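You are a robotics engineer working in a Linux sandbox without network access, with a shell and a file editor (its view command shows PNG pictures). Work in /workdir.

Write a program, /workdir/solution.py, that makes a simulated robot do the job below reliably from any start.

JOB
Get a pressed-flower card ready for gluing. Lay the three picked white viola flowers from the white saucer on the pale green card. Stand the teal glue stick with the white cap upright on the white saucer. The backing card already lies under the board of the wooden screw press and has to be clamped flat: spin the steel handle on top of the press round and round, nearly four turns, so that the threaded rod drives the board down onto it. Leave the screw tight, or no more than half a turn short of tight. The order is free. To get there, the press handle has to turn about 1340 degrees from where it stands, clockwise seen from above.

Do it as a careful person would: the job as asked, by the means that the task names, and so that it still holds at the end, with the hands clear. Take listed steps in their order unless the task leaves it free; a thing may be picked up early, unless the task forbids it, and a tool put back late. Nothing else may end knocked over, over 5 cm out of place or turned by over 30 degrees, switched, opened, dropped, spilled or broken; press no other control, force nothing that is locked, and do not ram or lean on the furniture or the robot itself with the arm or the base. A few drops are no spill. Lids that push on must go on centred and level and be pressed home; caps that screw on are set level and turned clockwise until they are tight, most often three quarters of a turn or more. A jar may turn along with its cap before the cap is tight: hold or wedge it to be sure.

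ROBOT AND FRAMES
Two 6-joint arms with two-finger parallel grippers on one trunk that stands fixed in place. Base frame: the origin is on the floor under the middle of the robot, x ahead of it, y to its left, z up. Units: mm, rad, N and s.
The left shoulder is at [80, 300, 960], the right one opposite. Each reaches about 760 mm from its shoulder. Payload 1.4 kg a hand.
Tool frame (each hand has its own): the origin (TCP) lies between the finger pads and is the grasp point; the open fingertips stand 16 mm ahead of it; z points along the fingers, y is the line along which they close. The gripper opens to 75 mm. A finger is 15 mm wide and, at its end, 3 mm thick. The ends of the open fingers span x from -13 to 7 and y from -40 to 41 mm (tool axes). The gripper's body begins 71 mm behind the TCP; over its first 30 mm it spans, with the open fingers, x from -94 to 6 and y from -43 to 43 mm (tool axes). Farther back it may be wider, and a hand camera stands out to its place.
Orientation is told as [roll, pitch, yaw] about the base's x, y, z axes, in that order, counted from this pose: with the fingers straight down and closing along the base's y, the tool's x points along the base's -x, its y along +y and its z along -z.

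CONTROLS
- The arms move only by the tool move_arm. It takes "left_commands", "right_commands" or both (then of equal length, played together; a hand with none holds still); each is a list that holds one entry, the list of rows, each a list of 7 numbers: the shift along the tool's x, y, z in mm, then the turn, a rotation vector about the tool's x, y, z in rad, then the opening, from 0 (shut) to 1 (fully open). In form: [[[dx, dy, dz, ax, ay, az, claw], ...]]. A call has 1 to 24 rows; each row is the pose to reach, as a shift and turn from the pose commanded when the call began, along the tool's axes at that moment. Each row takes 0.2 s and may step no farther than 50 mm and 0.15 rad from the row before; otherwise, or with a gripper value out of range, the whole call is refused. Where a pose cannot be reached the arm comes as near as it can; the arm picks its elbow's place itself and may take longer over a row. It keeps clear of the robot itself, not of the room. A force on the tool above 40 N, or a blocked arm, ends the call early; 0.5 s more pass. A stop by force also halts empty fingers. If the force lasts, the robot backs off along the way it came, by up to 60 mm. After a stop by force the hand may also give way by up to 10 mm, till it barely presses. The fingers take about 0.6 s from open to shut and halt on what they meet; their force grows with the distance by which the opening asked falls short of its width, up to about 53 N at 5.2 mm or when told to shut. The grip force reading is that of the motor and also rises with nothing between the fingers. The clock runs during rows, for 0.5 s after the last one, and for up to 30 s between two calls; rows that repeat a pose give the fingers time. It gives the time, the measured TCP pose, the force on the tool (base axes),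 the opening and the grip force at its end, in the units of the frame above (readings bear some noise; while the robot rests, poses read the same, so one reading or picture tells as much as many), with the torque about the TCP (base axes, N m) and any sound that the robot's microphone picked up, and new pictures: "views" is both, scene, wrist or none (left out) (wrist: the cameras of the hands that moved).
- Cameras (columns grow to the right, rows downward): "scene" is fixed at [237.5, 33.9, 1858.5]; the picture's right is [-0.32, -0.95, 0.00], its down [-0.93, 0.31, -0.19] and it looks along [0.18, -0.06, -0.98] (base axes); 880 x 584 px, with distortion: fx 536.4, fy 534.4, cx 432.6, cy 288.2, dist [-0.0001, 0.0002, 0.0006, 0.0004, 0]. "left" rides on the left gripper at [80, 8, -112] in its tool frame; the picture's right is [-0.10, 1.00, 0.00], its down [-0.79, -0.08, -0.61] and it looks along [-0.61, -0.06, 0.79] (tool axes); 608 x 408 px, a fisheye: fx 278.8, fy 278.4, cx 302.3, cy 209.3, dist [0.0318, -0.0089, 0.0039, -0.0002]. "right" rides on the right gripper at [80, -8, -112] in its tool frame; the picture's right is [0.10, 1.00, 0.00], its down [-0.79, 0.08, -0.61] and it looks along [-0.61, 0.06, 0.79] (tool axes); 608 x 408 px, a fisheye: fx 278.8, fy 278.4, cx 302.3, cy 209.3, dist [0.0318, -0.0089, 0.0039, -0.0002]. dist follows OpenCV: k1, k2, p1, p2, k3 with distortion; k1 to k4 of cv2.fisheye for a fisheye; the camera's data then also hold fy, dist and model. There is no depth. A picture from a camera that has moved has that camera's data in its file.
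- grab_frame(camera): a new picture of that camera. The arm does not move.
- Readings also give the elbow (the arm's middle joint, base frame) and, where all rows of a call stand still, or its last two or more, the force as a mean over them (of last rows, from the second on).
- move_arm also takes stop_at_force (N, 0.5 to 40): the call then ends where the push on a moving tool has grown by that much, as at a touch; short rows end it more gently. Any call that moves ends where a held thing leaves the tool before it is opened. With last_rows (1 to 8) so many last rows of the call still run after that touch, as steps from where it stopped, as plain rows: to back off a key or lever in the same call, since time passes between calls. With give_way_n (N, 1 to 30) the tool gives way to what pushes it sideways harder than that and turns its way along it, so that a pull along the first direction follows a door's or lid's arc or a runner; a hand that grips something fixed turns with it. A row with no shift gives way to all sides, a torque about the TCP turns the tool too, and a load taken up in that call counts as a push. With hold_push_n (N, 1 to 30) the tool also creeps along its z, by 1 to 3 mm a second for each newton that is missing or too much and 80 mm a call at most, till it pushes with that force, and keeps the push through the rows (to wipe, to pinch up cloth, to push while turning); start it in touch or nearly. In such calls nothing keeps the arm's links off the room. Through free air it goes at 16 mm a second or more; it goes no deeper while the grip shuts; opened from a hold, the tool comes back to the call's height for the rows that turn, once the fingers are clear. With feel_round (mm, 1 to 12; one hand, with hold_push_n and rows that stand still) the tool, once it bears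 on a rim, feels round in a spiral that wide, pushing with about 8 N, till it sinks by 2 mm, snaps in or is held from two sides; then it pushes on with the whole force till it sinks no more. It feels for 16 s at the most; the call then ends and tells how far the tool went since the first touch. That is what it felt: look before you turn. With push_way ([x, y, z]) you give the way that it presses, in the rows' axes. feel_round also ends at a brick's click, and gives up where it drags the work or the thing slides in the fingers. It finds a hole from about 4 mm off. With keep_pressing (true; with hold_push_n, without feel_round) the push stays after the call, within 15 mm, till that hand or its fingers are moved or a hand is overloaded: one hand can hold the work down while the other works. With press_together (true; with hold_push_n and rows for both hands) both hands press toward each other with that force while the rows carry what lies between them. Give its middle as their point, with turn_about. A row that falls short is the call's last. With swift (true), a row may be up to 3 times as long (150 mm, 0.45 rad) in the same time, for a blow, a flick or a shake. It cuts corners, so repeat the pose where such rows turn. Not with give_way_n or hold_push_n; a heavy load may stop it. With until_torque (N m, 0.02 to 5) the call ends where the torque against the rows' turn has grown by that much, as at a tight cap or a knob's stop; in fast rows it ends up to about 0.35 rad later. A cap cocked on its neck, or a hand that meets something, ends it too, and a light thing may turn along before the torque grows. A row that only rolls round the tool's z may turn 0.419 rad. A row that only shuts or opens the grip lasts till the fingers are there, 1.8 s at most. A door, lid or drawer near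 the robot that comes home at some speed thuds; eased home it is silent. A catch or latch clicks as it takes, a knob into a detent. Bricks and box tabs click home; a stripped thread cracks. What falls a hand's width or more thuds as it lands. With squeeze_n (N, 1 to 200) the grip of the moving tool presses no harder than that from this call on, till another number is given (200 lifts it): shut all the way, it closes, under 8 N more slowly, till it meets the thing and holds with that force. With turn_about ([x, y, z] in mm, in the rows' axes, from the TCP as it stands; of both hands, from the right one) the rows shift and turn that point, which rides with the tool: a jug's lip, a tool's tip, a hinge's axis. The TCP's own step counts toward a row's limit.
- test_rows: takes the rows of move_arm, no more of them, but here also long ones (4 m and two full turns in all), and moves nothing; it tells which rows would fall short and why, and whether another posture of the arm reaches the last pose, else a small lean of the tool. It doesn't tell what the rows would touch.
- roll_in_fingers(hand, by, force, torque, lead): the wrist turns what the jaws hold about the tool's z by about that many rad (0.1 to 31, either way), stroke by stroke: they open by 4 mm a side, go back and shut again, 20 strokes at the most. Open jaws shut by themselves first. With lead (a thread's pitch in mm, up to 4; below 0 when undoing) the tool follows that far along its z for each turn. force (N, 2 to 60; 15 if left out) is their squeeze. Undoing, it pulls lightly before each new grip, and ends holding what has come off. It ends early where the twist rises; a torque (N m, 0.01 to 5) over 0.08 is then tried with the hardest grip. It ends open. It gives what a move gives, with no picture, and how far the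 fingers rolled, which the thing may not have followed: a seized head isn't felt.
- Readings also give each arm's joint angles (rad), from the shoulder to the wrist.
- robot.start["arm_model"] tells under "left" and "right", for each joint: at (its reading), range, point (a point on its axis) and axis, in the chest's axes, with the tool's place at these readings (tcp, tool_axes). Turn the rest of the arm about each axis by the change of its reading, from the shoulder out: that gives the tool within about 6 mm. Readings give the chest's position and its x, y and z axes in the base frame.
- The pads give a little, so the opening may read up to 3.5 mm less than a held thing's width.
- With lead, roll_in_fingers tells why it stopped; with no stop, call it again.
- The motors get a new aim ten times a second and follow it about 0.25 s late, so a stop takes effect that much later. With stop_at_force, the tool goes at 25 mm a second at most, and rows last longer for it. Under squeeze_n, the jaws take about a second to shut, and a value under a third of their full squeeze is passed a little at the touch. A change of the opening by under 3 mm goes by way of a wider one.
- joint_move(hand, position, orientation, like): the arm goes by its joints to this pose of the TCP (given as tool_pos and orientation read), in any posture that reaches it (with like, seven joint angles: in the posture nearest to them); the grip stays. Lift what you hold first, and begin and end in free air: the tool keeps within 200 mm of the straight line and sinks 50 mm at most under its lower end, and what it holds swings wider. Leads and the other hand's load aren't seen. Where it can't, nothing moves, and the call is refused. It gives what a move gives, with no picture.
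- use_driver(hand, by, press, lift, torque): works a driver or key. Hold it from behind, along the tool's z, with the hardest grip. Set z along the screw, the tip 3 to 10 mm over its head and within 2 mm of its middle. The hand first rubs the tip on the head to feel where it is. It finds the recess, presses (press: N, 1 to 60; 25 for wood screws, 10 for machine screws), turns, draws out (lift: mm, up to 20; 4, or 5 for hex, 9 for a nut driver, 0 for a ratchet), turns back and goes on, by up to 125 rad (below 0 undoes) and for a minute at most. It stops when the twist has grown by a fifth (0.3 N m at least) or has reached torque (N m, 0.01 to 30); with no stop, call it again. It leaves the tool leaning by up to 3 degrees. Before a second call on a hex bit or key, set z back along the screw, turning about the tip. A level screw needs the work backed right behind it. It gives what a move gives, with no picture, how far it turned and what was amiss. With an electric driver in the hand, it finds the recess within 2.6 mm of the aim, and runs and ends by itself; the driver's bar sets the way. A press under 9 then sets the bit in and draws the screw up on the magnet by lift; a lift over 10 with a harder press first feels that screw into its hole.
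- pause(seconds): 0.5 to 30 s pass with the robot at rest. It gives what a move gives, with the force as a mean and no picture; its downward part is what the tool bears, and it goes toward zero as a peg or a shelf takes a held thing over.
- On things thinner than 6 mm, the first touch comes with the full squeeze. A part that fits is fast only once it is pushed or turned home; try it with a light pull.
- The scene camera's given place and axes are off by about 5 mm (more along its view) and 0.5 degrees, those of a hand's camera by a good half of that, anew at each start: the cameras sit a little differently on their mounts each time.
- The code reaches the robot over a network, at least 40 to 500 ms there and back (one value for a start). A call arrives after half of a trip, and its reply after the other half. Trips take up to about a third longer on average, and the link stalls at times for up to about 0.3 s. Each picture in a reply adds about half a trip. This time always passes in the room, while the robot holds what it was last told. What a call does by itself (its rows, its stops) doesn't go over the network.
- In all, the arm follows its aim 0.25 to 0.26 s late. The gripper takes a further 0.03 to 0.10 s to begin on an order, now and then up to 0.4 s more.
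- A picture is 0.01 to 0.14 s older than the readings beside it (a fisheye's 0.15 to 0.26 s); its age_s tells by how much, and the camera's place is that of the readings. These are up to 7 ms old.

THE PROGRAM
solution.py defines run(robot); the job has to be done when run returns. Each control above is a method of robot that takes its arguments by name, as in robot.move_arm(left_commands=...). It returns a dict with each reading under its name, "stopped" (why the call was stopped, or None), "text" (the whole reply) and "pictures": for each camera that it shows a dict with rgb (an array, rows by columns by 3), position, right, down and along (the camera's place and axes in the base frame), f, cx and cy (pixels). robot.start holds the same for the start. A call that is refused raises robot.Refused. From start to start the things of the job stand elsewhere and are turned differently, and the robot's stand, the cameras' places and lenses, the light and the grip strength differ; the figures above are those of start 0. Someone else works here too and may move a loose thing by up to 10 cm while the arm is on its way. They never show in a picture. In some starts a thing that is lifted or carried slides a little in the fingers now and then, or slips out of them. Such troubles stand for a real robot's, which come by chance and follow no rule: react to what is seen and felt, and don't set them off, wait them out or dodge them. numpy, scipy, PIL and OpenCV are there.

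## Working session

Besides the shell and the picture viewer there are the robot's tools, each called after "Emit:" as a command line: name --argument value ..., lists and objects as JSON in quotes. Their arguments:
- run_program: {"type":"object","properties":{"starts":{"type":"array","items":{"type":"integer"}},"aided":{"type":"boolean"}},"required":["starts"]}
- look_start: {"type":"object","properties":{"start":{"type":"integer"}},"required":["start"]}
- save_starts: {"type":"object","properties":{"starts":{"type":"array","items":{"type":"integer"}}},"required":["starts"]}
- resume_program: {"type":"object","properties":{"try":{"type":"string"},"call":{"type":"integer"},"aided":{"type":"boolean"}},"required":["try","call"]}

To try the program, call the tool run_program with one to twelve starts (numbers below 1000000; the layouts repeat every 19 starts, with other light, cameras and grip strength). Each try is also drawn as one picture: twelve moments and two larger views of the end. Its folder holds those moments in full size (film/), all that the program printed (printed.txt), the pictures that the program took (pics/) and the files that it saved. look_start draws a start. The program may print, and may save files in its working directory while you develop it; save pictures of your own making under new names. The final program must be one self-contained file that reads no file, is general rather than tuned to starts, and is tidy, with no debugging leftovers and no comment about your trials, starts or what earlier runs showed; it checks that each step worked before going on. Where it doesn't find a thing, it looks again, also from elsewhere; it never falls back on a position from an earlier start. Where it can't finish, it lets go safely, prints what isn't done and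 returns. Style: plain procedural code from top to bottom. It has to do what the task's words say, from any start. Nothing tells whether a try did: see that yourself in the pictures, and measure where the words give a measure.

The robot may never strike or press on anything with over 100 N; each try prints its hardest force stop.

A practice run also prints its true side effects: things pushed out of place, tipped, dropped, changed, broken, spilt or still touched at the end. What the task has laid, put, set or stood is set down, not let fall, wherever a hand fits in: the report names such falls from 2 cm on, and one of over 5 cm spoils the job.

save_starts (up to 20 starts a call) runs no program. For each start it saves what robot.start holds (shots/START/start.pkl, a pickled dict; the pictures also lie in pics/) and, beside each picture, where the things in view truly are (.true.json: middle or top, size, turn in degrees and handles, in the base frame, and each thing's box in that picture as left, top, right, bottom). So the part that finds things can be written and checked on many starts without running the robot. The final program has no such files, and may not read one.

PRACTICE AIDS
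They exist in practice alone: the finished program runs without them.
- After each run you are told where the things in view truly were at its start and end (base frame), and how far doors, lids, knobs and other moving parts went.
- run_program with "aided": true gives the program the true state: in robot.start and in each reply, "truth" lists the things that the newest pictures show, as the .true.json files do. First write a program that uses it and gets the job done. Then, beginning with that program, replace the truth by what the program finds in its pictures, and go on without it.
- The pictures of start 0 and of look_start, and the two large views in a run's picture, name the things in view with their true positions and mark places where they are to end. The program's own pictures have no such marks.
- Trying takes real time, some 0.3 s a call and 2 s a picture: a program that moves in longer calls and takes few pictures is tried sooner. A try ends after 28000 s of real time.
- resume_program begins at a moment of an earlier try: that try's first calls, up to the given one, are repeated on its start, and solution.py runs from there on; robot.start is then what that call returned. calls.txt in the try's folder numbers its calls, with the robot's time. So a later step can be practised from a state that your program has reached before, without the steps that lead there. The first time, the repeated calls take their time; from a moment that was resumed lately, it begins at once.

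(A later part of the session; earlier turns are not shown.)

View /tmp/z.png

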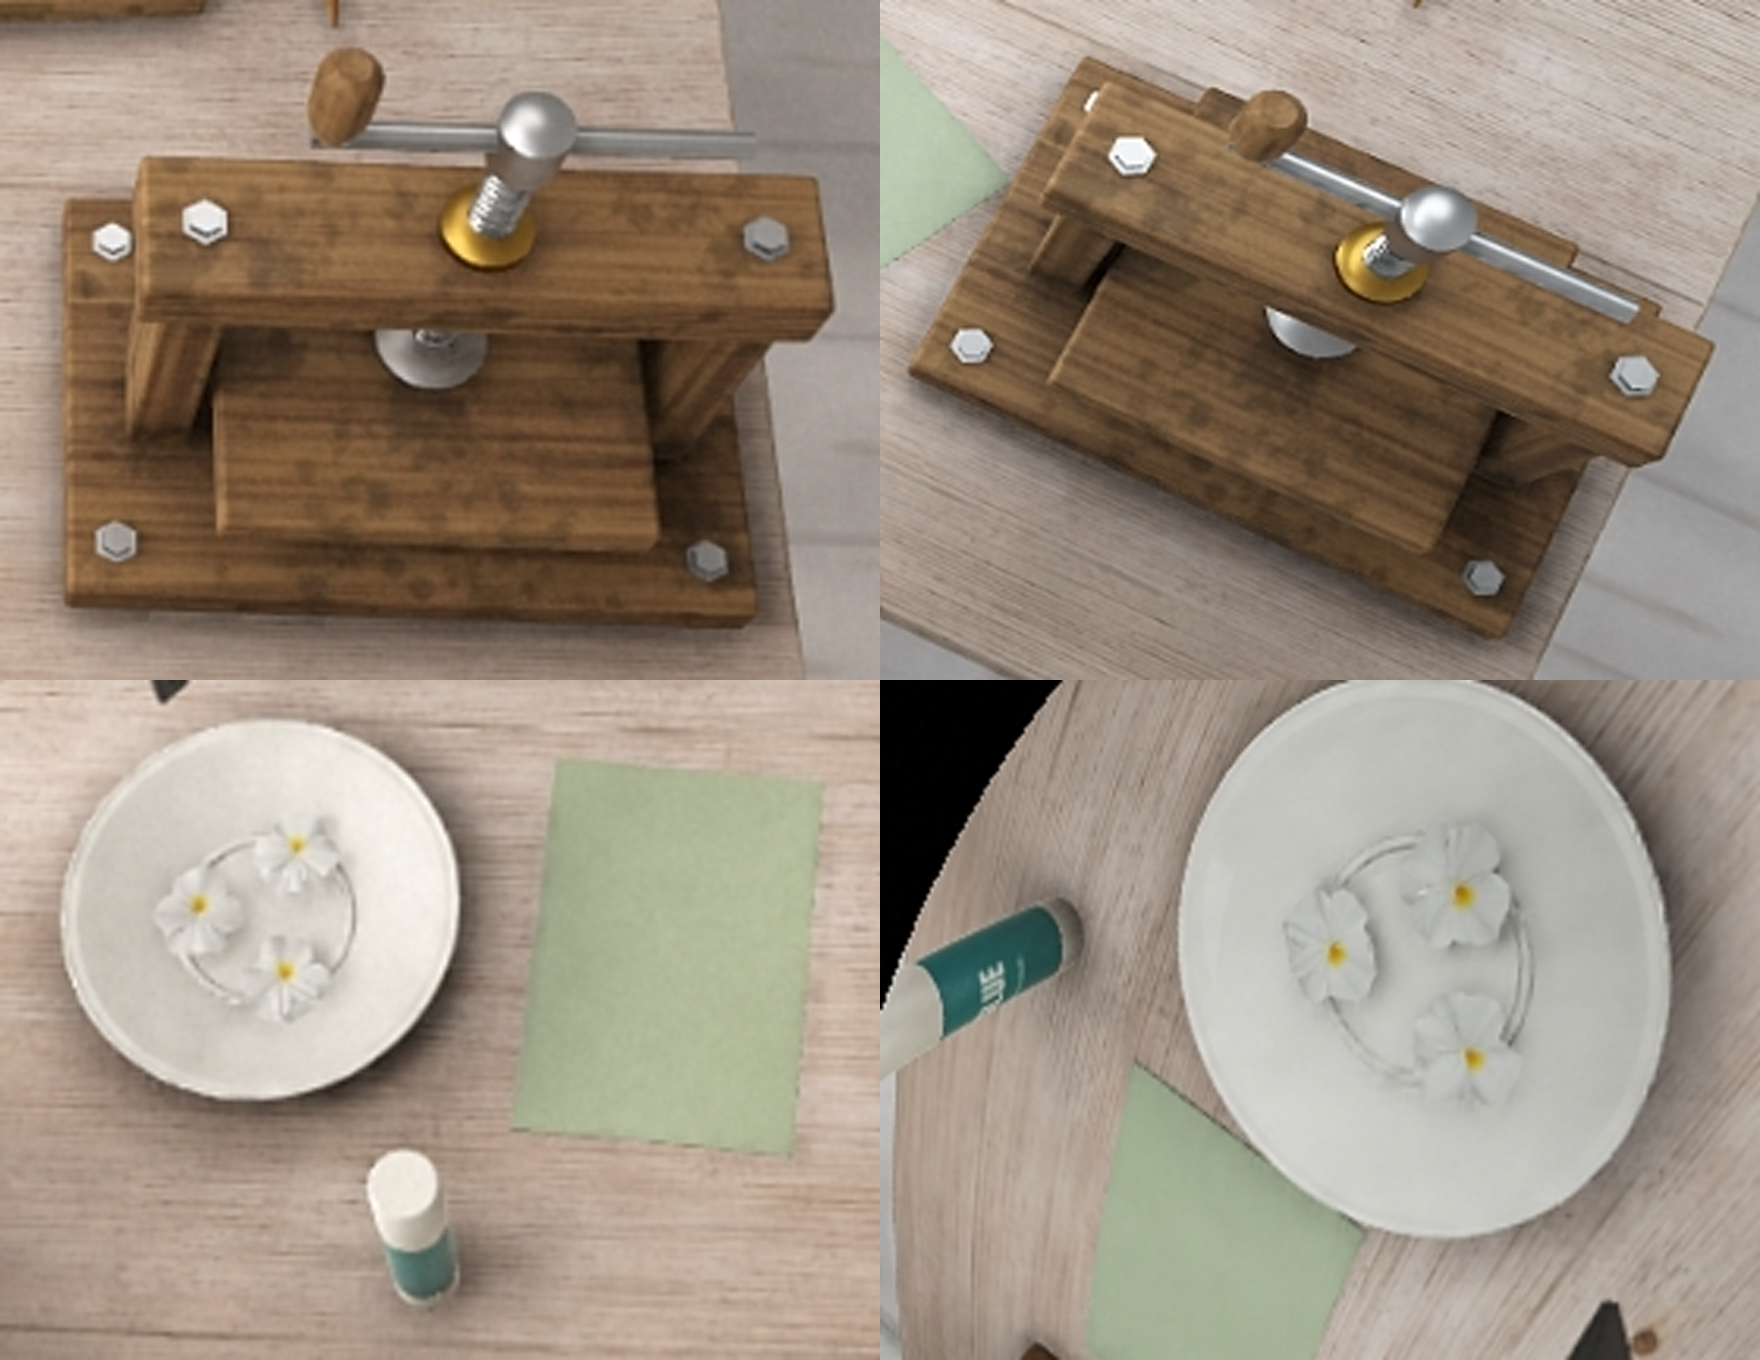

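View /tmp/w.png

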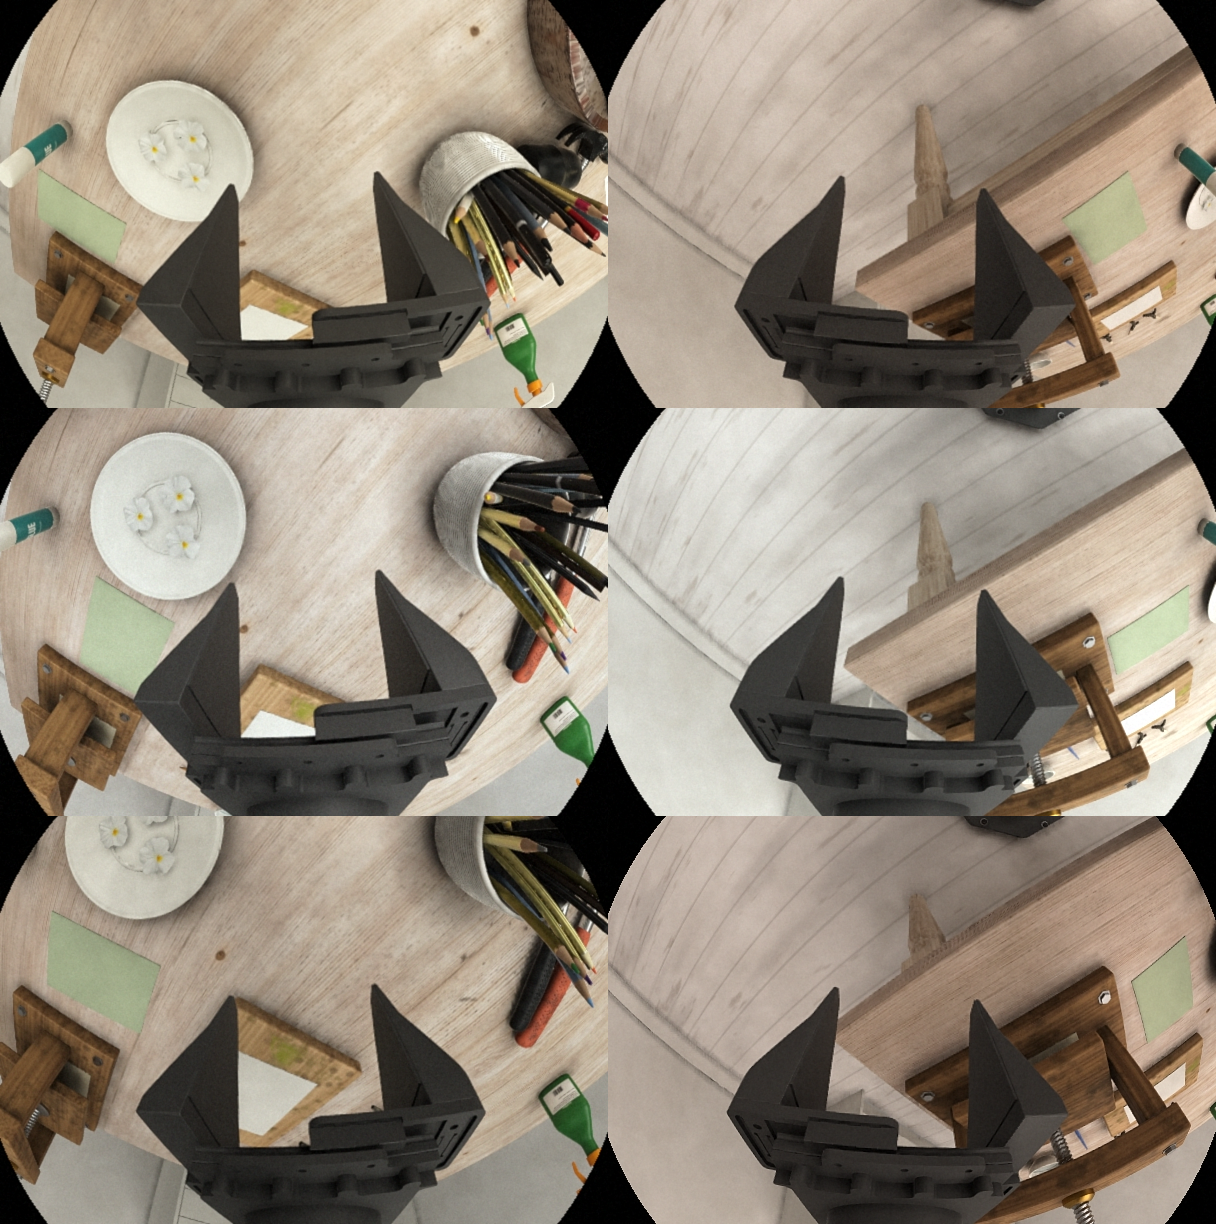

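```bash
mkdir -p /workdir/dev && cd /workdir/dev && cat > geo.py <<'E'
import numpy as np, cv2
from scipy.spatial.transform import Rotation as Rot

DOWN = np.diag([-1.0, 1.0, -1.0])

def unit(v):
    v = np.asarray(v, float)
    return v / np.linalg.norm(v, axis=-1, keepdims=True)

def rotv(v):
    return Rot.from_rotvec(v).as_matrix()

def axes_of(rpy):
    return Rot.from_euler("xyz", rpy).as_matrix() @ DOWN

def rpy_of(R):
    return Rot.from_matrix(R @ DOWN).as_euler("xyz")

def aim(heading, lean, roll=0.0):
    return rotv([0, 0, heading]) @ rotv([0, -lean, 0]) @ DOWN @ rotv([0, 0, roll])

def camera_of(pic):
    R = np.array([pic["right"], pic["down"], pic["along"]], float).T
    u, _, vt = np.linalg.svd(R)
    return dict(p=np.array(pic["position"], float), R=u @ vt, fx=pic["f"], fy=pic.get("fy", pic["f"]),
                cx=pic["cx"], cy=pic["cy"], k=np.array(pic.get("dist", [0] * 5), float),
                fish=pic.get("model") == "fisheye", rgb=pic.get("rgb"))

def project(cam, P):
    Q = (np.asarray(P, float) - cam["p"]) @ cam["R"]
    x, y, z = Q[..., 0], Q[..., 1], Q[..., 2]
    k = cam["k"]
    if cam["fish"]:
        r = np.hypot(x, y) + 1e-9
        t = np.arctan2(r, z)
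        t2 = t * t
        s = t * (1 + t2 * (k[0] + t2 * (k[1] + t2 * (k[2] + t2 * k[3])))) / r
        a, b = x * s, y * s
    else:
        z = np.maximum(z, 1.0)
        x, y = x / z, y / z
        r2 = x * x + y * y
        s = 1 + r2 * (k[0] + r2 * (k[1] + r2 * k[4]))
        a = x * s + 2 * k[2] * x * y + k[3] * (r2 + 2 * x * x)
        b = y * s + k[2] * (r2 + 2 * y * y) + 2 * k[3] * x * y
    return np.stack([cam["fx"] * a + cam["cx"], cam["fy"] * b + cam["cy"]], -1)

def rays(cam, px):
    px = np.asarray(px, float)
    a, b = (px[..., 0] - cam["cx"]) / cam["fx"], (px[..., 1] - cam["cy"]) / cam["fy"]
    k = cam["k"]
    if cam["fish"]:
        d = np.hypot(a, b) + 1e-12
        t = d
        for _ in range(8):
            t2 = t * t
            t = d / (1 + t2 * (k[0] + t2 * (k[1] + t2 * (k[2] + t2 * k[3]))))
        v = np.stack([a / d * np.sin(t), b / d * np.sin(t), np.cos(t)], -1)
    else:
        x, y = a, b
        for _ in range(6):
            r2 = x * x + y * y
            s = 1 + r2 * (k[0] + r2 * (k[1] + r2 * k[4]))
            x, y = ((a - 2 * k[2] * x * y - k[3] * (r2 + 2 * x * x)) / s,
                    (b - k[2] * (r2 + 2 * y * y) - 2 * k[3] * x * y) / s)
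        v = unit(np.stack([x, y, np.ones_like(x)], -1))
    return v @ cam["R"].T

def on_plane(cam, px, z):
    d = rays(cam, px)
    return cam["p"] + d * ((z - cam["p"][2]) / d[..., 2])[..., None]

def top_view(cam, centre, z, half, step=1.0):
    g = np.arange(-half, half + step / 2, step)
    X, Y = np.meshgrid(centre[0] + g, centre[1] + g)
    m = project(cam, np.stack([X, Y, np.full_like(X, z)], -1)).astype(np.float32)
    return cv2.remap(cam["rgb"], m[..., 0], m[..., 1], cv2.INTER_CUBIC)
E
cat > tri.py <<'E'
from geo import *
import pickle, json
def load(s,c='scene'):
    d=pickle.load(open(f'/workdir/shots/{s}/start.pkl','rb'))
    t=json.load(open(f'/workdir/shots/{s}/pics/000_scene.true.json'))['things']
    return camera_of(d['pictures'][c]), t
if __name__=='__main__':
    # zoomed crops: a = start 9 [210:410,480:740] -> 880x680 ; b = start 7 [230:470,490:770]
    A=lambda x,y:(480+(x+.5)*260/880-.5,210+(y+.5)*200/680-.5)
    B=lambda x,y:(490+(x-880+.5)*280/880-.5,230+(y+.5)*240/680-.5)
    ca,ta=load(9); cb,tb=load(7)
    a=np.array([-1,1,0])/2**.5; b=np.array([-1,-1,0])/2**.5
    def loc(cam,t,px,z):
        pv=np.array([x for x in t if x['name']=='press handle'][0]['pivot'])
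        P=on_plane(cam,np.array(px),z)-pv
        return np.round([P@a,P@b],1)
    for name,pa,pb,zs in [('hub',(538,125),(1438,216),(1010,1020,1030)),('brass',(488,228),(1381,262),(950,960,970)),('boltL',(205,218),(1132,155),(950,960,970)),('boltR',(767,237),(1635,375),(950,960,970)),
        ('beamLnear',(137,292),(1043,190),(950,960)),('beamLfar',(145,158),(1105,82),(950,960)),('beamRfar',(817,178),(1714,342),(950,960)),('beamRnear',(833,310),(1665,453),(950,960)),
        ('barend',(755,143),(1640,308),(1010,)),('barend2',(312,135),(1232,140),(1010,)),('knobtop',(355,65),(1280,108),(1050,1060)),
        ('baseLnear',(65,603),(908,370),(780,)),('baseLfar',(67,200),(1087,57),(780,)),('baseRnear',(755,618),(1503,635),(780,)),('bolt',(116,540),(972,344),(785,)),('bolt',(707,560),(1483,578),(785,))]:
        print(name,[(z,loc(ca,ta,A(*pa),z),loc(cb,tb,B(*pb),z)) for z in zs])
E
python3 tri.py | sed 's/array//g'
```

```text
hub [(1010, ([1.2, 4.5]), ([ -0.5, -11.6])), (1020, ([ 4., 10.]), ([ 1., -8.])), (1030, ([ 6.8, 15.4]), ([ 2.6, -4.3]))]
brass [(950, ([ 5.5, 14.4]), ([ 1.2, -6.1])), (960, ([ 8. , 19.3]), ([ 2.6, -2.8])), (970, ([10.6, 24.2]), ([4. , 0.6]))]
boltL [(950, ([106.2,  13.8]), ([101.3,  -5.1])), (960, ([107.6,  18.7]), ([101.6,  -1.7])), (970, ([108.9,  23.6]), ([101.9,   1.6]))]
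boltR [(950, ([-93.5,  14.6]), ([-98.7,  -5.7])), (960, ([-89.8,  19.5]), ([-96.2,  -2.3])), (970, ([-86.1,  24.4]), ([-93.6,   1. ]))]
beamLnear [(950, ([130.9,  43.6]), ([124.2,  23.8])), (960, ([132. ,  48.2]), ([124.2,  26.8]))]
beamLfar [(950, ([127.3,  -9.6]), ([123.6, -29.2])), (960, ([128.4,  -4.4]), ([123.7, -25.6]))]
beamRfar [(950, ([-114.1,   -9.7]), ([-119.1,  -31.6])), (960, ([-110.2,   -4.5]), ([-116.3,  -27.9]))]
beamRnear [(950, ([-113.4,   42.3]), ([-119.9,   18.7])), (960, ([-109.5,   46.9]), ([-117.2,   21.8]))]
barend [(1010, ([-71.2,   8.9]), ([-75.4, -10.3]))]
barend2 [(1010, ([77.6, 10.9]), ([74.8, -6.5]))]
knobtop [(1050, ([69.9,  6.1]), ([ 68.2, -10.7])), (1060, ([71.9, 11.8]), ([68.9, -6.8]))]
baseLnear [(780, ([143.4, 103.9]), ([136.9,  80. ]))]
baseLfar [(780, ([142.2, -76.4]), ([135.8, -99. ]))]
baseRnear [(780, ([-132.4,  100.8]), ([-138.5,   76.8]))]
bolt [(785, ([123.2,  78.4]), ([118. ,  56.9]))]
bolt [(785, ([-114.1,   78.8]), ([-119.8,   57.6]))]
```

```bash
cd /workdir/dev && cat > mot.py <<'E'

class Hand:
    def __init__(s, robot, name):
        s.r, s.n = robot, name
        s.p = np.array(robot.start[name + "_tool_pos"]); s.R = axes_of(robot.start[name + "_orientation"]); s.c = 1.0
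        s.last = robot.start
    def show(s, tag, rep):
        s.last = rep
        p = np.array(rep[s.n + "_tool_pos"]); R = axes_of(rep[s.n + "_orientation"])
        print(tag, "t", rep["time"], "cmd", s.p.round(1), "err", (p - s.p).round(1), "rot", np.degrees(Rot.from_matrix(R @ s.R.T).as_rotvec()).round(1),
              "F", rep[s.n + "_force"], "w", rep[s.n + "_gripper_width"], rep[s.n + "_gripper_force"], "stop", rep["stopped"])
    def jm(s, p, R, tag=""):
        rep = s.r.joint_move(hand=s.n, position=[float(x) for x in p], orientation=[float(x) for x in rpy_of(R)])
        s.p, s.R = np.array(p, float), R
        s.show("jm " + tag, rep)
        return rep
    def path(s, way, tag="", step=30.0, turn=0.12, hold=0, **kw):
        poses = []
        p0, R0, c0 = s.p, s.R, s.c
        for p, R, c in way:
            p = p0 if p is None else np.array(p, float); R = R0 if R is None else R; c = c0 if c is None else c
            rv = Rot.from_matrix(R0.T @ R).as_rotvec()
            n = int(max(1, np.ceil(np.linalg.norm(p - p0) / step), np.ceil(np.linalg.norm(rv) / turn)))
            for i in range(1, n + 1):
                poses.append((p0 + (p - p0) * i / n, R0 @ rotv(rv * i / n), c))
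            p0, R0, c0 = p, R, c
        poses += [poses[-1]] * hold
        views = kw.pop("views", None)
        while poses:
            part, poses = poses[:24], poses[24:]
            rows = [[float(x) for x in (*(s.R.T @ (p - s.p)), *Rot.from_matrix(s.R.T @ R).as_rotvec(), c)] for p, R, c in part]
            a = dict(kw)
            if views and not poses: a["views"] = views
            rep = s.r.move_arm(**{s.n + "_commands": [rows]}, **a)
            s.p, s.R, s.c = part[-1]
            s.show("mv " + tag, rep)
            if rep["stopped"]: print(rep["text"]); break
        return rep
    def go(s, p=None, R=None, c=None, tag="", **kw):
        return s.path([(p, R, c)], tag, **kw)

def thing(rep, name):
    return [t for t in rep["truth"] if t["name"] == name]
E
cat > e1.py <<'E'

def run(robot):
    np.set_printoptions(suppress=True, linewidth=200)
    print(type(robot.start["truth"]), str(robot.start["truth"])[:300])
    L, Rr = Hand(robot, "left"), Hand(robot, "right")
    L.go(L.p + [0, 0, 40], tag="up")
    rep = L.jm([397, 260, 940], aim(0, 0))
    print(rep["text"])
    rep = L.go([354, 184, 900], aim(0, 0), views="both")
    print(rep["text"])
    L.go([354, 184, 830], aim(0, 0), 0.6, views="wrist")
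    L.go([354, 184, 830], aim(0, 0.35), 0.3, views="wrist")
    L.go([354, 184, 830], aim(-0.7, 0.35), 0.0, views="wrist")
    L.go([354, 184, 900], aim(0.6, 0.0), 1.0, views="wrist")
    for dz in (-1, -1, -1, -2, -2, 1, 1, 1, 1, 2, 2):
        L.go(L.p + [0, 0, dz], tag="small")
    for dx in (1, 1, 1, 2, 2, -1, -1, -1, -1, -2, -2):
        L.go(L.p + [dx, 0, 0], tag="small")
    Rr.jm([397, -300, 960], aim(0, 0))
    Rr.go([440, -250, 1100], aim(0.3, 0.7), views="both")
    Rr.go([520, -150, 1100], aim(0.3, 0.9), views="wrist")
    Rr.go([500, -150, 1010], aim(0.3, 1.0), 0.0, views="wrist")
    Rr.go([400, -150, 1010], aim(0.0, 1.0), 0.0)
    L.go([380, 200, 1000], aim(0, 0))
    L.go([380, 20, 1000], aim(-1.2, 0.8), views="both")
    Rr.go(c=1.0, hold=3)
    L.go(views="wrist")
    print(robot.test_rows(right_commands=[[[0, 0, 400, 0, 0, 0, 1]]])["text"])
E
cat geo.py mot.py e1.py > ../solution.py
```

```text
(no output)
```

Emit:
run_program --starts '[0]' --aided true

```text
start 0: the program ran to its end; ended at 56 s after 39 calls; force stops 0; side effects: none; picture: runs/002_start0/film.png
truly, at the start (base frame, mm): picked viola flower middle [336.0, 202.0, 769.0], turned 135.0 degrees; green mount board top [450.0, 47.0, 761.0], turned -47.0 degrees; picked viola flower middle [343.0, 159.0, 769.0], turned 135.0 degrees; picked viola flower middle [378.0, 194.0, 769.0], turned 135.0 degrees; glue stick middle [311.0, 42.0, 802.0], turned 135.0 degrees; saucer middle [354.0, 184.0, 770.0], turned 135.0 degrees; press handle middle [613.0, -103.0, 981.0], turned to 1080.0 degrees (shut 0.0, open 2520.0); pencil with a grey lead middle [383.0, 424.0, 833.0], turned -87.0 degrees; pencil with a brown lead middle [369.0, 425.0, 834.0],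 turned -121.0 degrees; eight-b graphite pencil middle [351.0, 434.0, 842.0], turned -95.0 degrees; pencil with a green lead middle [416.0, 440.0, 838.0], turned 18.0 degrees; charcoal pencil middle [344.0, 440.0, 847.0], turned 57.0 degrees; pencil with a violet lead middle [425.0, 456.0, 842.0], turned -23.0 degrees; pencil with a slate grey lead middle [345.0, 453.0, 844.0], turned -122.0 degrees; pencil with a yellow lead middle [361.0, 447.0, 821.0], turned -99.0 degrees; four-b graphite pencil middle [337.0, 453.0, 844.0], turned -159.0 degrees
truly, at the end (base frame, mm): green mount board top [450.0, 47.0, 761.0], turned -47.0 degrees; glue stick middle [311.0, 42.0, 802.0], turned 135.0 degrees; saucer middle [354.0, 184.0, 770.0], turned 135.0 degrees; press handle middle [613.0, -103.0, 981.0], turned to 1080.0 degrees (shut 0.0, open 2520.0); glue stick cap middle [311.0, 42.0, 841.0], turned 135.0 degrees; mount board card middle [450.0, 47.0, 761.0], turned -44.0 degrees; press platen middle [622.0, -113.0, 831.0], slid to 30.0 (shut 0.0, open 70.0); mount board card middle [629.0, -106.0, 783.0], turned 135.0 degrees; mount board card middle [672.0, 219.0, 783.0], turned 142.0 degrees; beech pounding board middle [672.0, 219.0, 771.0], turned 139.0 degrees; pencil with a grey lead middle [383.0, 424.0, 833.0], turned -87.0 degrees; pencil with a brown lead middle [369.0, 425.0, 834.0], turned -121.0 degrees; eight-b graphite pencil middle [351.0, 434.0, 842.0], turned -95.0 degrees; charcoal pencil middle [344.0, 440.0, 847.0], turned 57.0 degrees; pencil with a green lead middle [416.0, 440.0, 838.0], turned 18.0 degrees
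truly, parts that move: press handle turns from 0 (shut) to 2520 (open) degrees: 1080 at the start, 1080 to 1080 on the way, 1080 at the end; press platen slides from 0 (shut) to 70 (open) mm: 30 at the start, 30 to 30 on the way, 30 at the end
 small t 25.4 cmd [354. 184. 901.] err [-0.7  0.6 -1.1] rot [ 0.3  0.3 -0.3] F [-1.9, -0.1, -1.6] w 75.1 0.1 stop None
mv small t 26.4 cmd [355. 184. 901.] err [-0.7  0.4 -0.9] rot [ 0.2  0.2 -0.3] F [-3.2, 0.8, 0.5] w 75.1 0.1 stop None
mv small t 27.5 cmd [356. 184. 901.] err [-0.7  0.4  0.3] rot [ 0.2  0.  -0.3] F [-3.7, 0.4, -0.9] w 75.1 0.0 stop None
mv small t 28.6 cmd [357. 184. 901.] err [ 0.  -1.6  0.7] rot [ 0.1 -0.1 -0.4] F [-6.7, 2.8, -2.0] w 75.1 0.1 stop None
mv small t 29.7 cmd [359. 184. 901.] err [-0.2 -1.1  1.7] rot [ 0.1 -0.1 -0.2] F [-5.7, 1.9, -1.5] w 75.1 0.1 stop None
mv small t 30.9 cmd [361. 184. 901.] err [-1.1 -0.9  0.8] rot [ 0.2 -0.1 -0.2] F [-4.0, 0.7, -0.6] w 75.1 0.0 stop None
mv small t 32.0 cmd [360. 184. 901.] err [ 0.  -0.7  0.8] rot [ 0.2 -0.1 -0.2] F [-2.4, 0.8, 0.2] w 75.1 0.0 stop None
mv small t 33.0 cmd [359. 184. 901.] err [ 0.9 -0.6  0.9] rot [ 0.2 -0.1 -0.1] F [-1.0, -0.4, -0.4] w 75.1 0.1 stop None
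mv small t 34.0 cmd [358. 184. 901.] err [ 1.8 -0.9  0.9] rot [ 0.2 -0.1 -0.2] F [1.8, -0.6, 0.4] w 75.1 0.1 stop None
mv small t 35.1 cmd [357. 184. 901.] err [ 1.6 -1.  -0.4] rot [ 0.1  0.1 -0.2] F [2.7, -0.7, -0.3] w 75.1 0.1 stop None
mv small t 36.1 cmd [355. 184. 901.] err [ 1.  -0.2 -2. ] rot [ 0.3  0.6 -0.2] F [3.8, -0.9, -0.3] w 75.1 0.0 stop None
mv small t 37.3 cmd [353. 184. 901.] err [ 1.4  0.1 -2.5] rot [ 0.3  0.7 -0.2] F [6.3, -1.9, 0.5] w 75.1 0.0 stop None
jm  t 38.5 cmd [ 397. -300.  960.] err [-0.6  0.3 -4.9] rot [0.2 0.6 0.2] F [-2.1, 0.3, -1.6] w 75.1 0.0 stop None
mv  t 40.7 cmd [ 440. -250. 1100.] err [ 1.9 -3.5 -3.6] rot [-0.3  0.9 -0.7] F [4.2, -0.1, 3.5] w 75.1 0.2 stop None
mv  t 42.9 cmd [ 520. -150. 1100.] err [-1.4 -2.9 -0.2] rot [-0.2  0.7  0.1] F [-2.7, -1.9, -0.6] w 75.1 0.0 stop None
mv  t 44.7 cmd [ 500. -150. 1010.] err [ 1.2 -2.  -1.9] rot [-0.5  0.8  0.4] F [7.0, 1.2, 2.7] w 0.0 39.6 stop None
mv  t 46.5 cmd [ 400. -150. 1010.] err [0.7 0.5 0.4] rot [-0.  -0.5  0.1] F [4.8, 1.9, 2.1] w 0.0 40.1 stop None
mv  t 48.6 cmd [ 380.  200. 1000.] err [-2.7 -0.1  2.1] rot [ 0.2 -0.2  0.2] F [-7.3, 1.8, -2.2] w 75.1 0.0 stop None
mv  t 51.8 cmd [ 380.   20. 1000.] err [ 1.2  2.3 -1.2] rot [0.5 0.5 0.7] F [1.7, -1.4, 1.0] w 75.1 0.0 stop None
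mv  t 54.2 cmd [ 400. -150. 1010.] err [-0.9  0.1 -0.3] rot [ 0.1 -0.3  0. ] F [1.8, 1.3, 1.5] w 75.1 0.1 stop None
mv  t 55.3 cmd [ 380.   20. 1000.] err [ 1.1  2.3 -1.2] rot [0.5 0.5 0.7] F [2.5, -0.3, 0.5] w 75.1 0.1 stop None
every row is in reach
```

```bash
cd /workdir/runs/002_start0; ls . pics film | head -70 | tr '\n' ' '; head -60 printed.txt | cut -c1-220; head -8 calls.txt | cut -c1-200; cat pics/003_left.json
```

```text
.: calls.txt film film.png pics printed.txt solution.py  film: 00_0s.png 01_4s.png 02_10s.png 03_16s.png 04_21s.png 05_26s.png 06_32s.png 07_37s.png 08_41s.png 09_47s.png 10_52s.png 11_56s.png  pics: 000_left.json 000_left.png 000_right.json 000_right.png 000_scene.json 000_scene.png 003_left.json 003_left.png 003_scene.json 003_scene.png 004_left.json 004_left.png 005_left.json 005_left.png 006_left.json 006_left.png 008_left.json 008_left.png 037_right.json 037_right.png 037_scene.json 037_scene.png 038_right.json 038_right.png 039_right.json 039_right.png 043_left.json 043_left.png 043_scene.json 043_scene.png 045_left.json 045_left.png <class 'list'> [{'name': 'picked viola flower', 'centre': [336.0, 202.0, 769.0], 'size': [31.0, 29.0, 6.0], 'yaw': 135.0, 'tilt': 0, 'foot_top_z': [766.0, 772.0]}, {'name': 'green mount board', 'top': [450.0, 47.0, 761.0
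mv up t 1.2 cmd [397.3 300.6 924.9] err [-1.2 -0.1 -4.6] rot [0.  0.8 0.1] F [0.7, 0.2, -3.3] w 75.1 0.0 stop None
jm  t 2.3 cmd [397. 260. 940.] err [-0.8  0.7 -5.8] rot [-0.1  0.7 -0.3] F [-2.7, 1.4, -2.5] w 75.1 0.1 stop None
time: 2.3
left_tool_pos: [396.2, 260.7, 934.2]
left_orientation: [-0.002, 0.012, -0.005]
left_force: [-2.7, 1.4, -2.5]
left_ft_torque: [-0.03, 0.0, -0.07]
left_gripper_width: 75.1
left_gripper_force: 0.1
left_joint angles: [0.103, 0.447, 0.0, 1.461, 1.246, 1.567, 0.098]
left_elbow: [192.9, 285.9, 1198.0]
right_tool_pos: [396.9, -300.5, 884.1]
right_orientation: [0.005, 0.002, 0.002]
right_force: [0.5, 0.3, -0.2]
right_ft_torque: [0.01, 0.0, -0.02]
right_gripper_width: 75.1
right_gripper_force: 0.0
right_joint angles: [-0.003, 0.469, 0.0, 1.628, 1.045, 1.566, -0.005]
right_elbow: [199.1, -301.0, 1195.9]
chest position: [-0.0, -0.0, 959.8]
chest axes: [[1.0, 0.0, 0.0], [0.0, 1.0, 0.0], [0.0, 0.0, 1.0]]
mv  t 4.0 cmd [354. 184. 900.] err [-0.3  0.7 -1.7] rot [-0.2  0.7 -0.2] F [4.7, -0.4, 0.7] w 75.1 0.0 stop None
time: 4.0
left_tool_pos: [353.7, 184.7, 898.3]
left_orientation: [-0.004, 0.012, -0.003]
left_force: [4.7, -0.4, 0.7]
left_ft_torque: [-0.05, 0.05, -0.05]
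left_gripper_width: 75.1
left_gripper_force: 0.0
left_joint angles: [0.326, 0.374, 0.0, 1.709, 1.07, 1.564, 0.323]
left_elbow: [169.8, 262.9, 1206.0]
right_tool_pos: [396.9, -300.2, 884.0]
right_orientation: [0.005, 0.002, 0.002]
right_force: [0.3, -0.2, -0.2]
right_ft_torque: [0.04, 0.0, 0.02]
right_gripper_width: 75.1
right_gripper_force: 0.1
right_joint angles: [-0.003, 0.469, 0.0, 1.628, 1.045, 1.566, -0.005]
right_elbow: [199.2, -300.0, 1195.9]
left joints allow a turn about the tool's z of: [2.443, -1.745]
chest position: [-0.0, -0.0, 959.8]
chest axes: [[1.0, 0.0, 0.0], [0.0, 1.0, 0.0], [0.0, 0.0, 1.0]]
mv  t 5.9 cmd [354. 184. 830.] err [ 2.4 -0.7  3.8] rot [-0.4 -0.4 -0.2] F [0.2, -0.2, 2.3] w 44.9 0.0 stop None
mv  t 7.6 cmd [354. 184. 830.] err [-0.3  0.4 -1.3] rot [ 0.   0.6 -0.1] F [4.4, -0.3, -0.7] w 22.9 0.0 stop None
mv  t 9.9 cmd [354. 184. 830.] err [-1.2 -0.2 -1.9] rot [ 0.3 -0.   0.1] F [-3.8, 0.1, -0.6] w 0.0 41.2 stop None
mv  t 13.4 cmd [354. 184. 900.] err [-0.7  0.2 -0.3] rot [ 0.2 -0.2 -0.6] F [-7.1, 2.8, -1.1] w 75.1 0.1 stop None
mv small t 14.8 cmd [354. 184. 899.] err [-0.3  0.2  0.6] rot [ 0.1 -0.1 -0.4] F [-3.1, 1.1, -1.5] w 75.1 0.1 stop None
mv small t 15.8 cmd [354. 184. 898.] err [-0.3  0.3  1. ] rot [ 0.2 -0.1 -0.4] F [-2.9, 1.3, 0.8] w 75.1 0.1 stop None
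mv small t 16.9 cmd [354. 184. 897.] err [-0.3  0.1  1.7] rot [ 0.2 -0.1 -0.4] F [-2.8, 0.2, 0.5] w 75.1 0.1 stop None
mv small t 17.9 cmd [354. 184. 895.] err [ 0.3 -0.2  3. ] rot [ 0.2 -0.1 -0.4] F [-1.5, 0.9, 1.0] w 75.1 0.1 stop None
mv small t 18.9 cmd [354. 184. 893.] err [ 0.7 -0.2  3.6] rot [ 0.1 -0.3 -0.4] F [-0.8, -0.5, 2.1] w 75.1 0.0 stop None
mv small t 20.0 cmd [354. 184. 894.] err [ 0.6 -0.3  2.6] rot [ 0.2 -0.2 -0.4] F [0.6, -0.3, 2.1] w 75.1 0.2 stop None
mv small t 21.1 cmd [354. 184. 895.] err [ 0.5 -0.3  1.6] rot [ 0.2 -0.2 -0.4] F [-1.1, 0.8, -0.6] w 75.1 0.0 stop None
mv small t 22.1 cmd [354. 184. 896.] err [ 0.3 -0.2  0.7] rot [ 0.1 -0.1 -0.4] F [-2.9, 2.0, -1.2] w 75.1 0.1 stop None
mv small t 23.3 cmd [354. 184. 897.] err [ 0.1 -0.2  0. ] rot [ 0.2 -0.1 -0.4] F [-2.2, 0.4, -0.2] w 75.1 0.0 stop None
mv small t 24.3 cmd [354. 184. 899.] err [-0.2 -0.1 -0.6] rot [ 0.2  0.  -0.4] F [-3.0, 0.7, -2.0] w 75.1 0.0 stop None
mv small t 25.4 cmd [354. 184. 901.] err [-0.7  0.6 -1.1] rot [ 0.3  0.3 -0.3] F [-1.9, -0.1, -1.6] w 75.1 0.1 stop None
mv small t 26.4 cmd [355. 184. 901.] err [-0.7  0.4 -0.9] rot [ 0.2  0.2 -0.3] F [-3.2, 0.8, 0.5] w 75.1 0.1 stop None
mv small t 27.5 cmd [356. 184. 901.] err [-0.7  0.4  0.3] rot [ 0.2  0.  -0.3] F [-3.7, 0.4, -0.9] w 75.1 0.0 stop None
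1 1.2 s move_arm
2 2.3 s joint_move
3 4.0 s move_arm
4 5.9 s move_arm
5 7.6 s move_arm
6 9.9 s move_arm
7 13.4 s move_arm
8 14.8 s move_arm
{"position": [275.0, 192.8, 1011.4], "right": [0.0994, 0.9951, -0.0025], "down": [0.7942, -0.0778, 0.6026], "along": [0.5995, -0.0619, -0.798], "f": 278.8, "cx": 302.3, "cy": 209.3, "fy": 278.4, "dist": [0.0318, -0.0089, 0.0039, -0.0002], "model": "fisheye", "age_s": 0.197}
```

View /workdir/runs/002_start0/film.png

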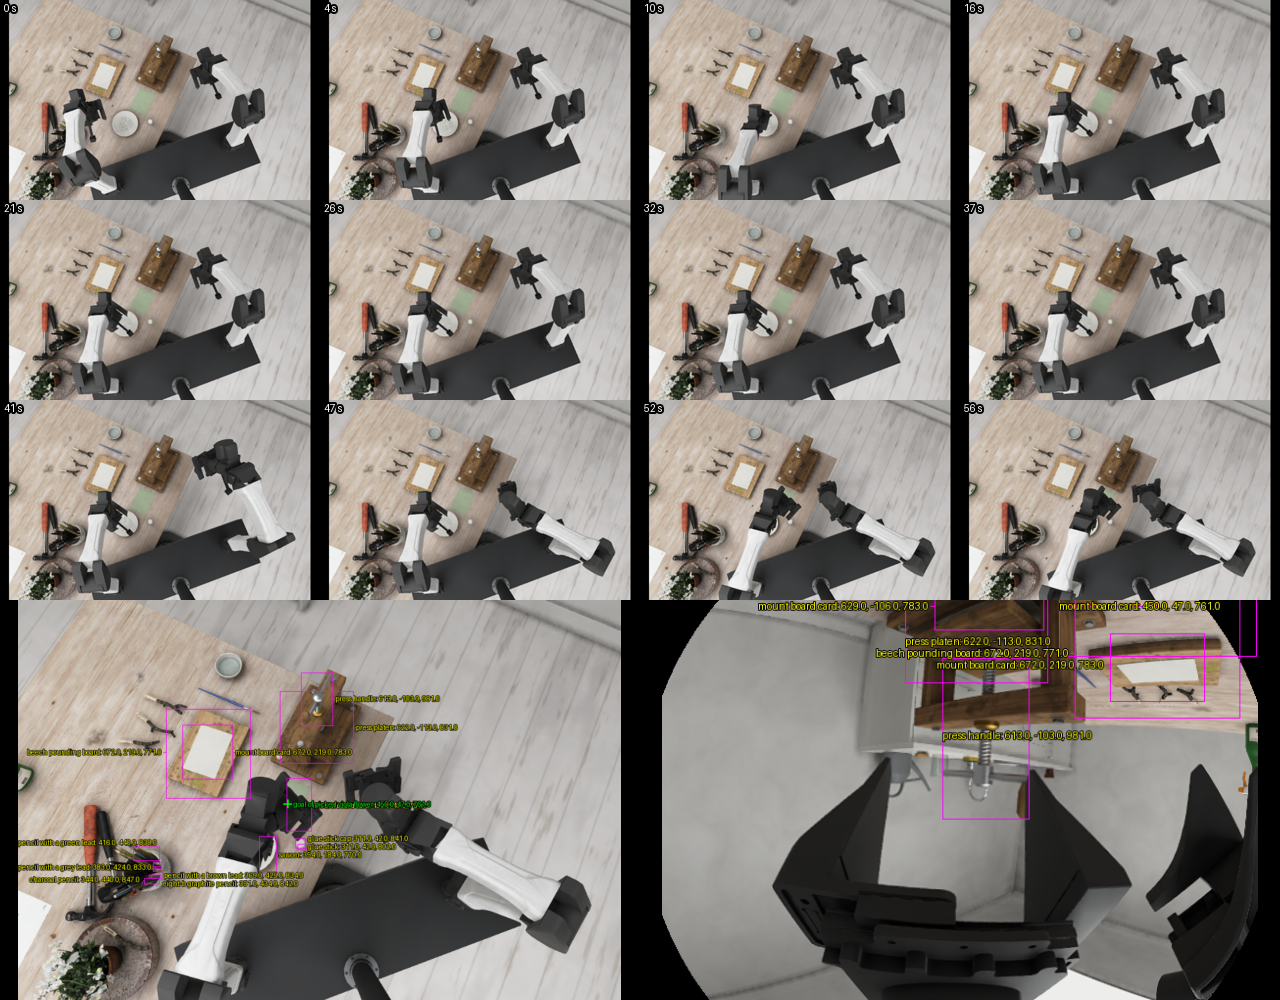

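```bash
cd /workdir/runs/002_start0/pics; cat > /workdir/dev/mont.py <<'E'
import sys,cv2,numpy as np
def mont(ims,cols,out,scale=1.0):
    h=max(i.shape[0] for i in ims); w=max(i.shape[1] for i in ims)
    ims=[cv2.copyMakeBorder(i,0,h-i.shape[0],0,w-i.shape[1],cv2.BORDER_CONSTANT) for i in ims]
    while len(ims)%cols: ims.append(np.zeros_like(ims[0]))
    m=np.vstack([np.hstack(ims[i:i+cols]) for i in range(0,len(ims),cols)])
    if scale!=1: m=cv2.resize(m,None,fx=scale,fy=scale,interpolation=cv2.INTER_AREA if scale<1 else cv2.INTER_CUBIC)
    cv2.imwrite(out,m)
if __name__=='__main__':
    ims=[]
    for f in sys.argv[3:]:
        i=cv2.imread(f); cv2.putText(i,f.split('/')[-1][:-4],(5,15),0,0.5,(0,0,255),1); ims.append(i)
    mont(ims,int(sys.argv[1]),'/tmp/m.png',float(sys.argv[2]))
E
python3 /workdir/dev/mont.py 3 1 003_left.png 004_left.png 005_left.png 006_left.png 037_right.png 038_right.png 039_right.png 043_left.png 045_left.png
```

```text
(no output)
```

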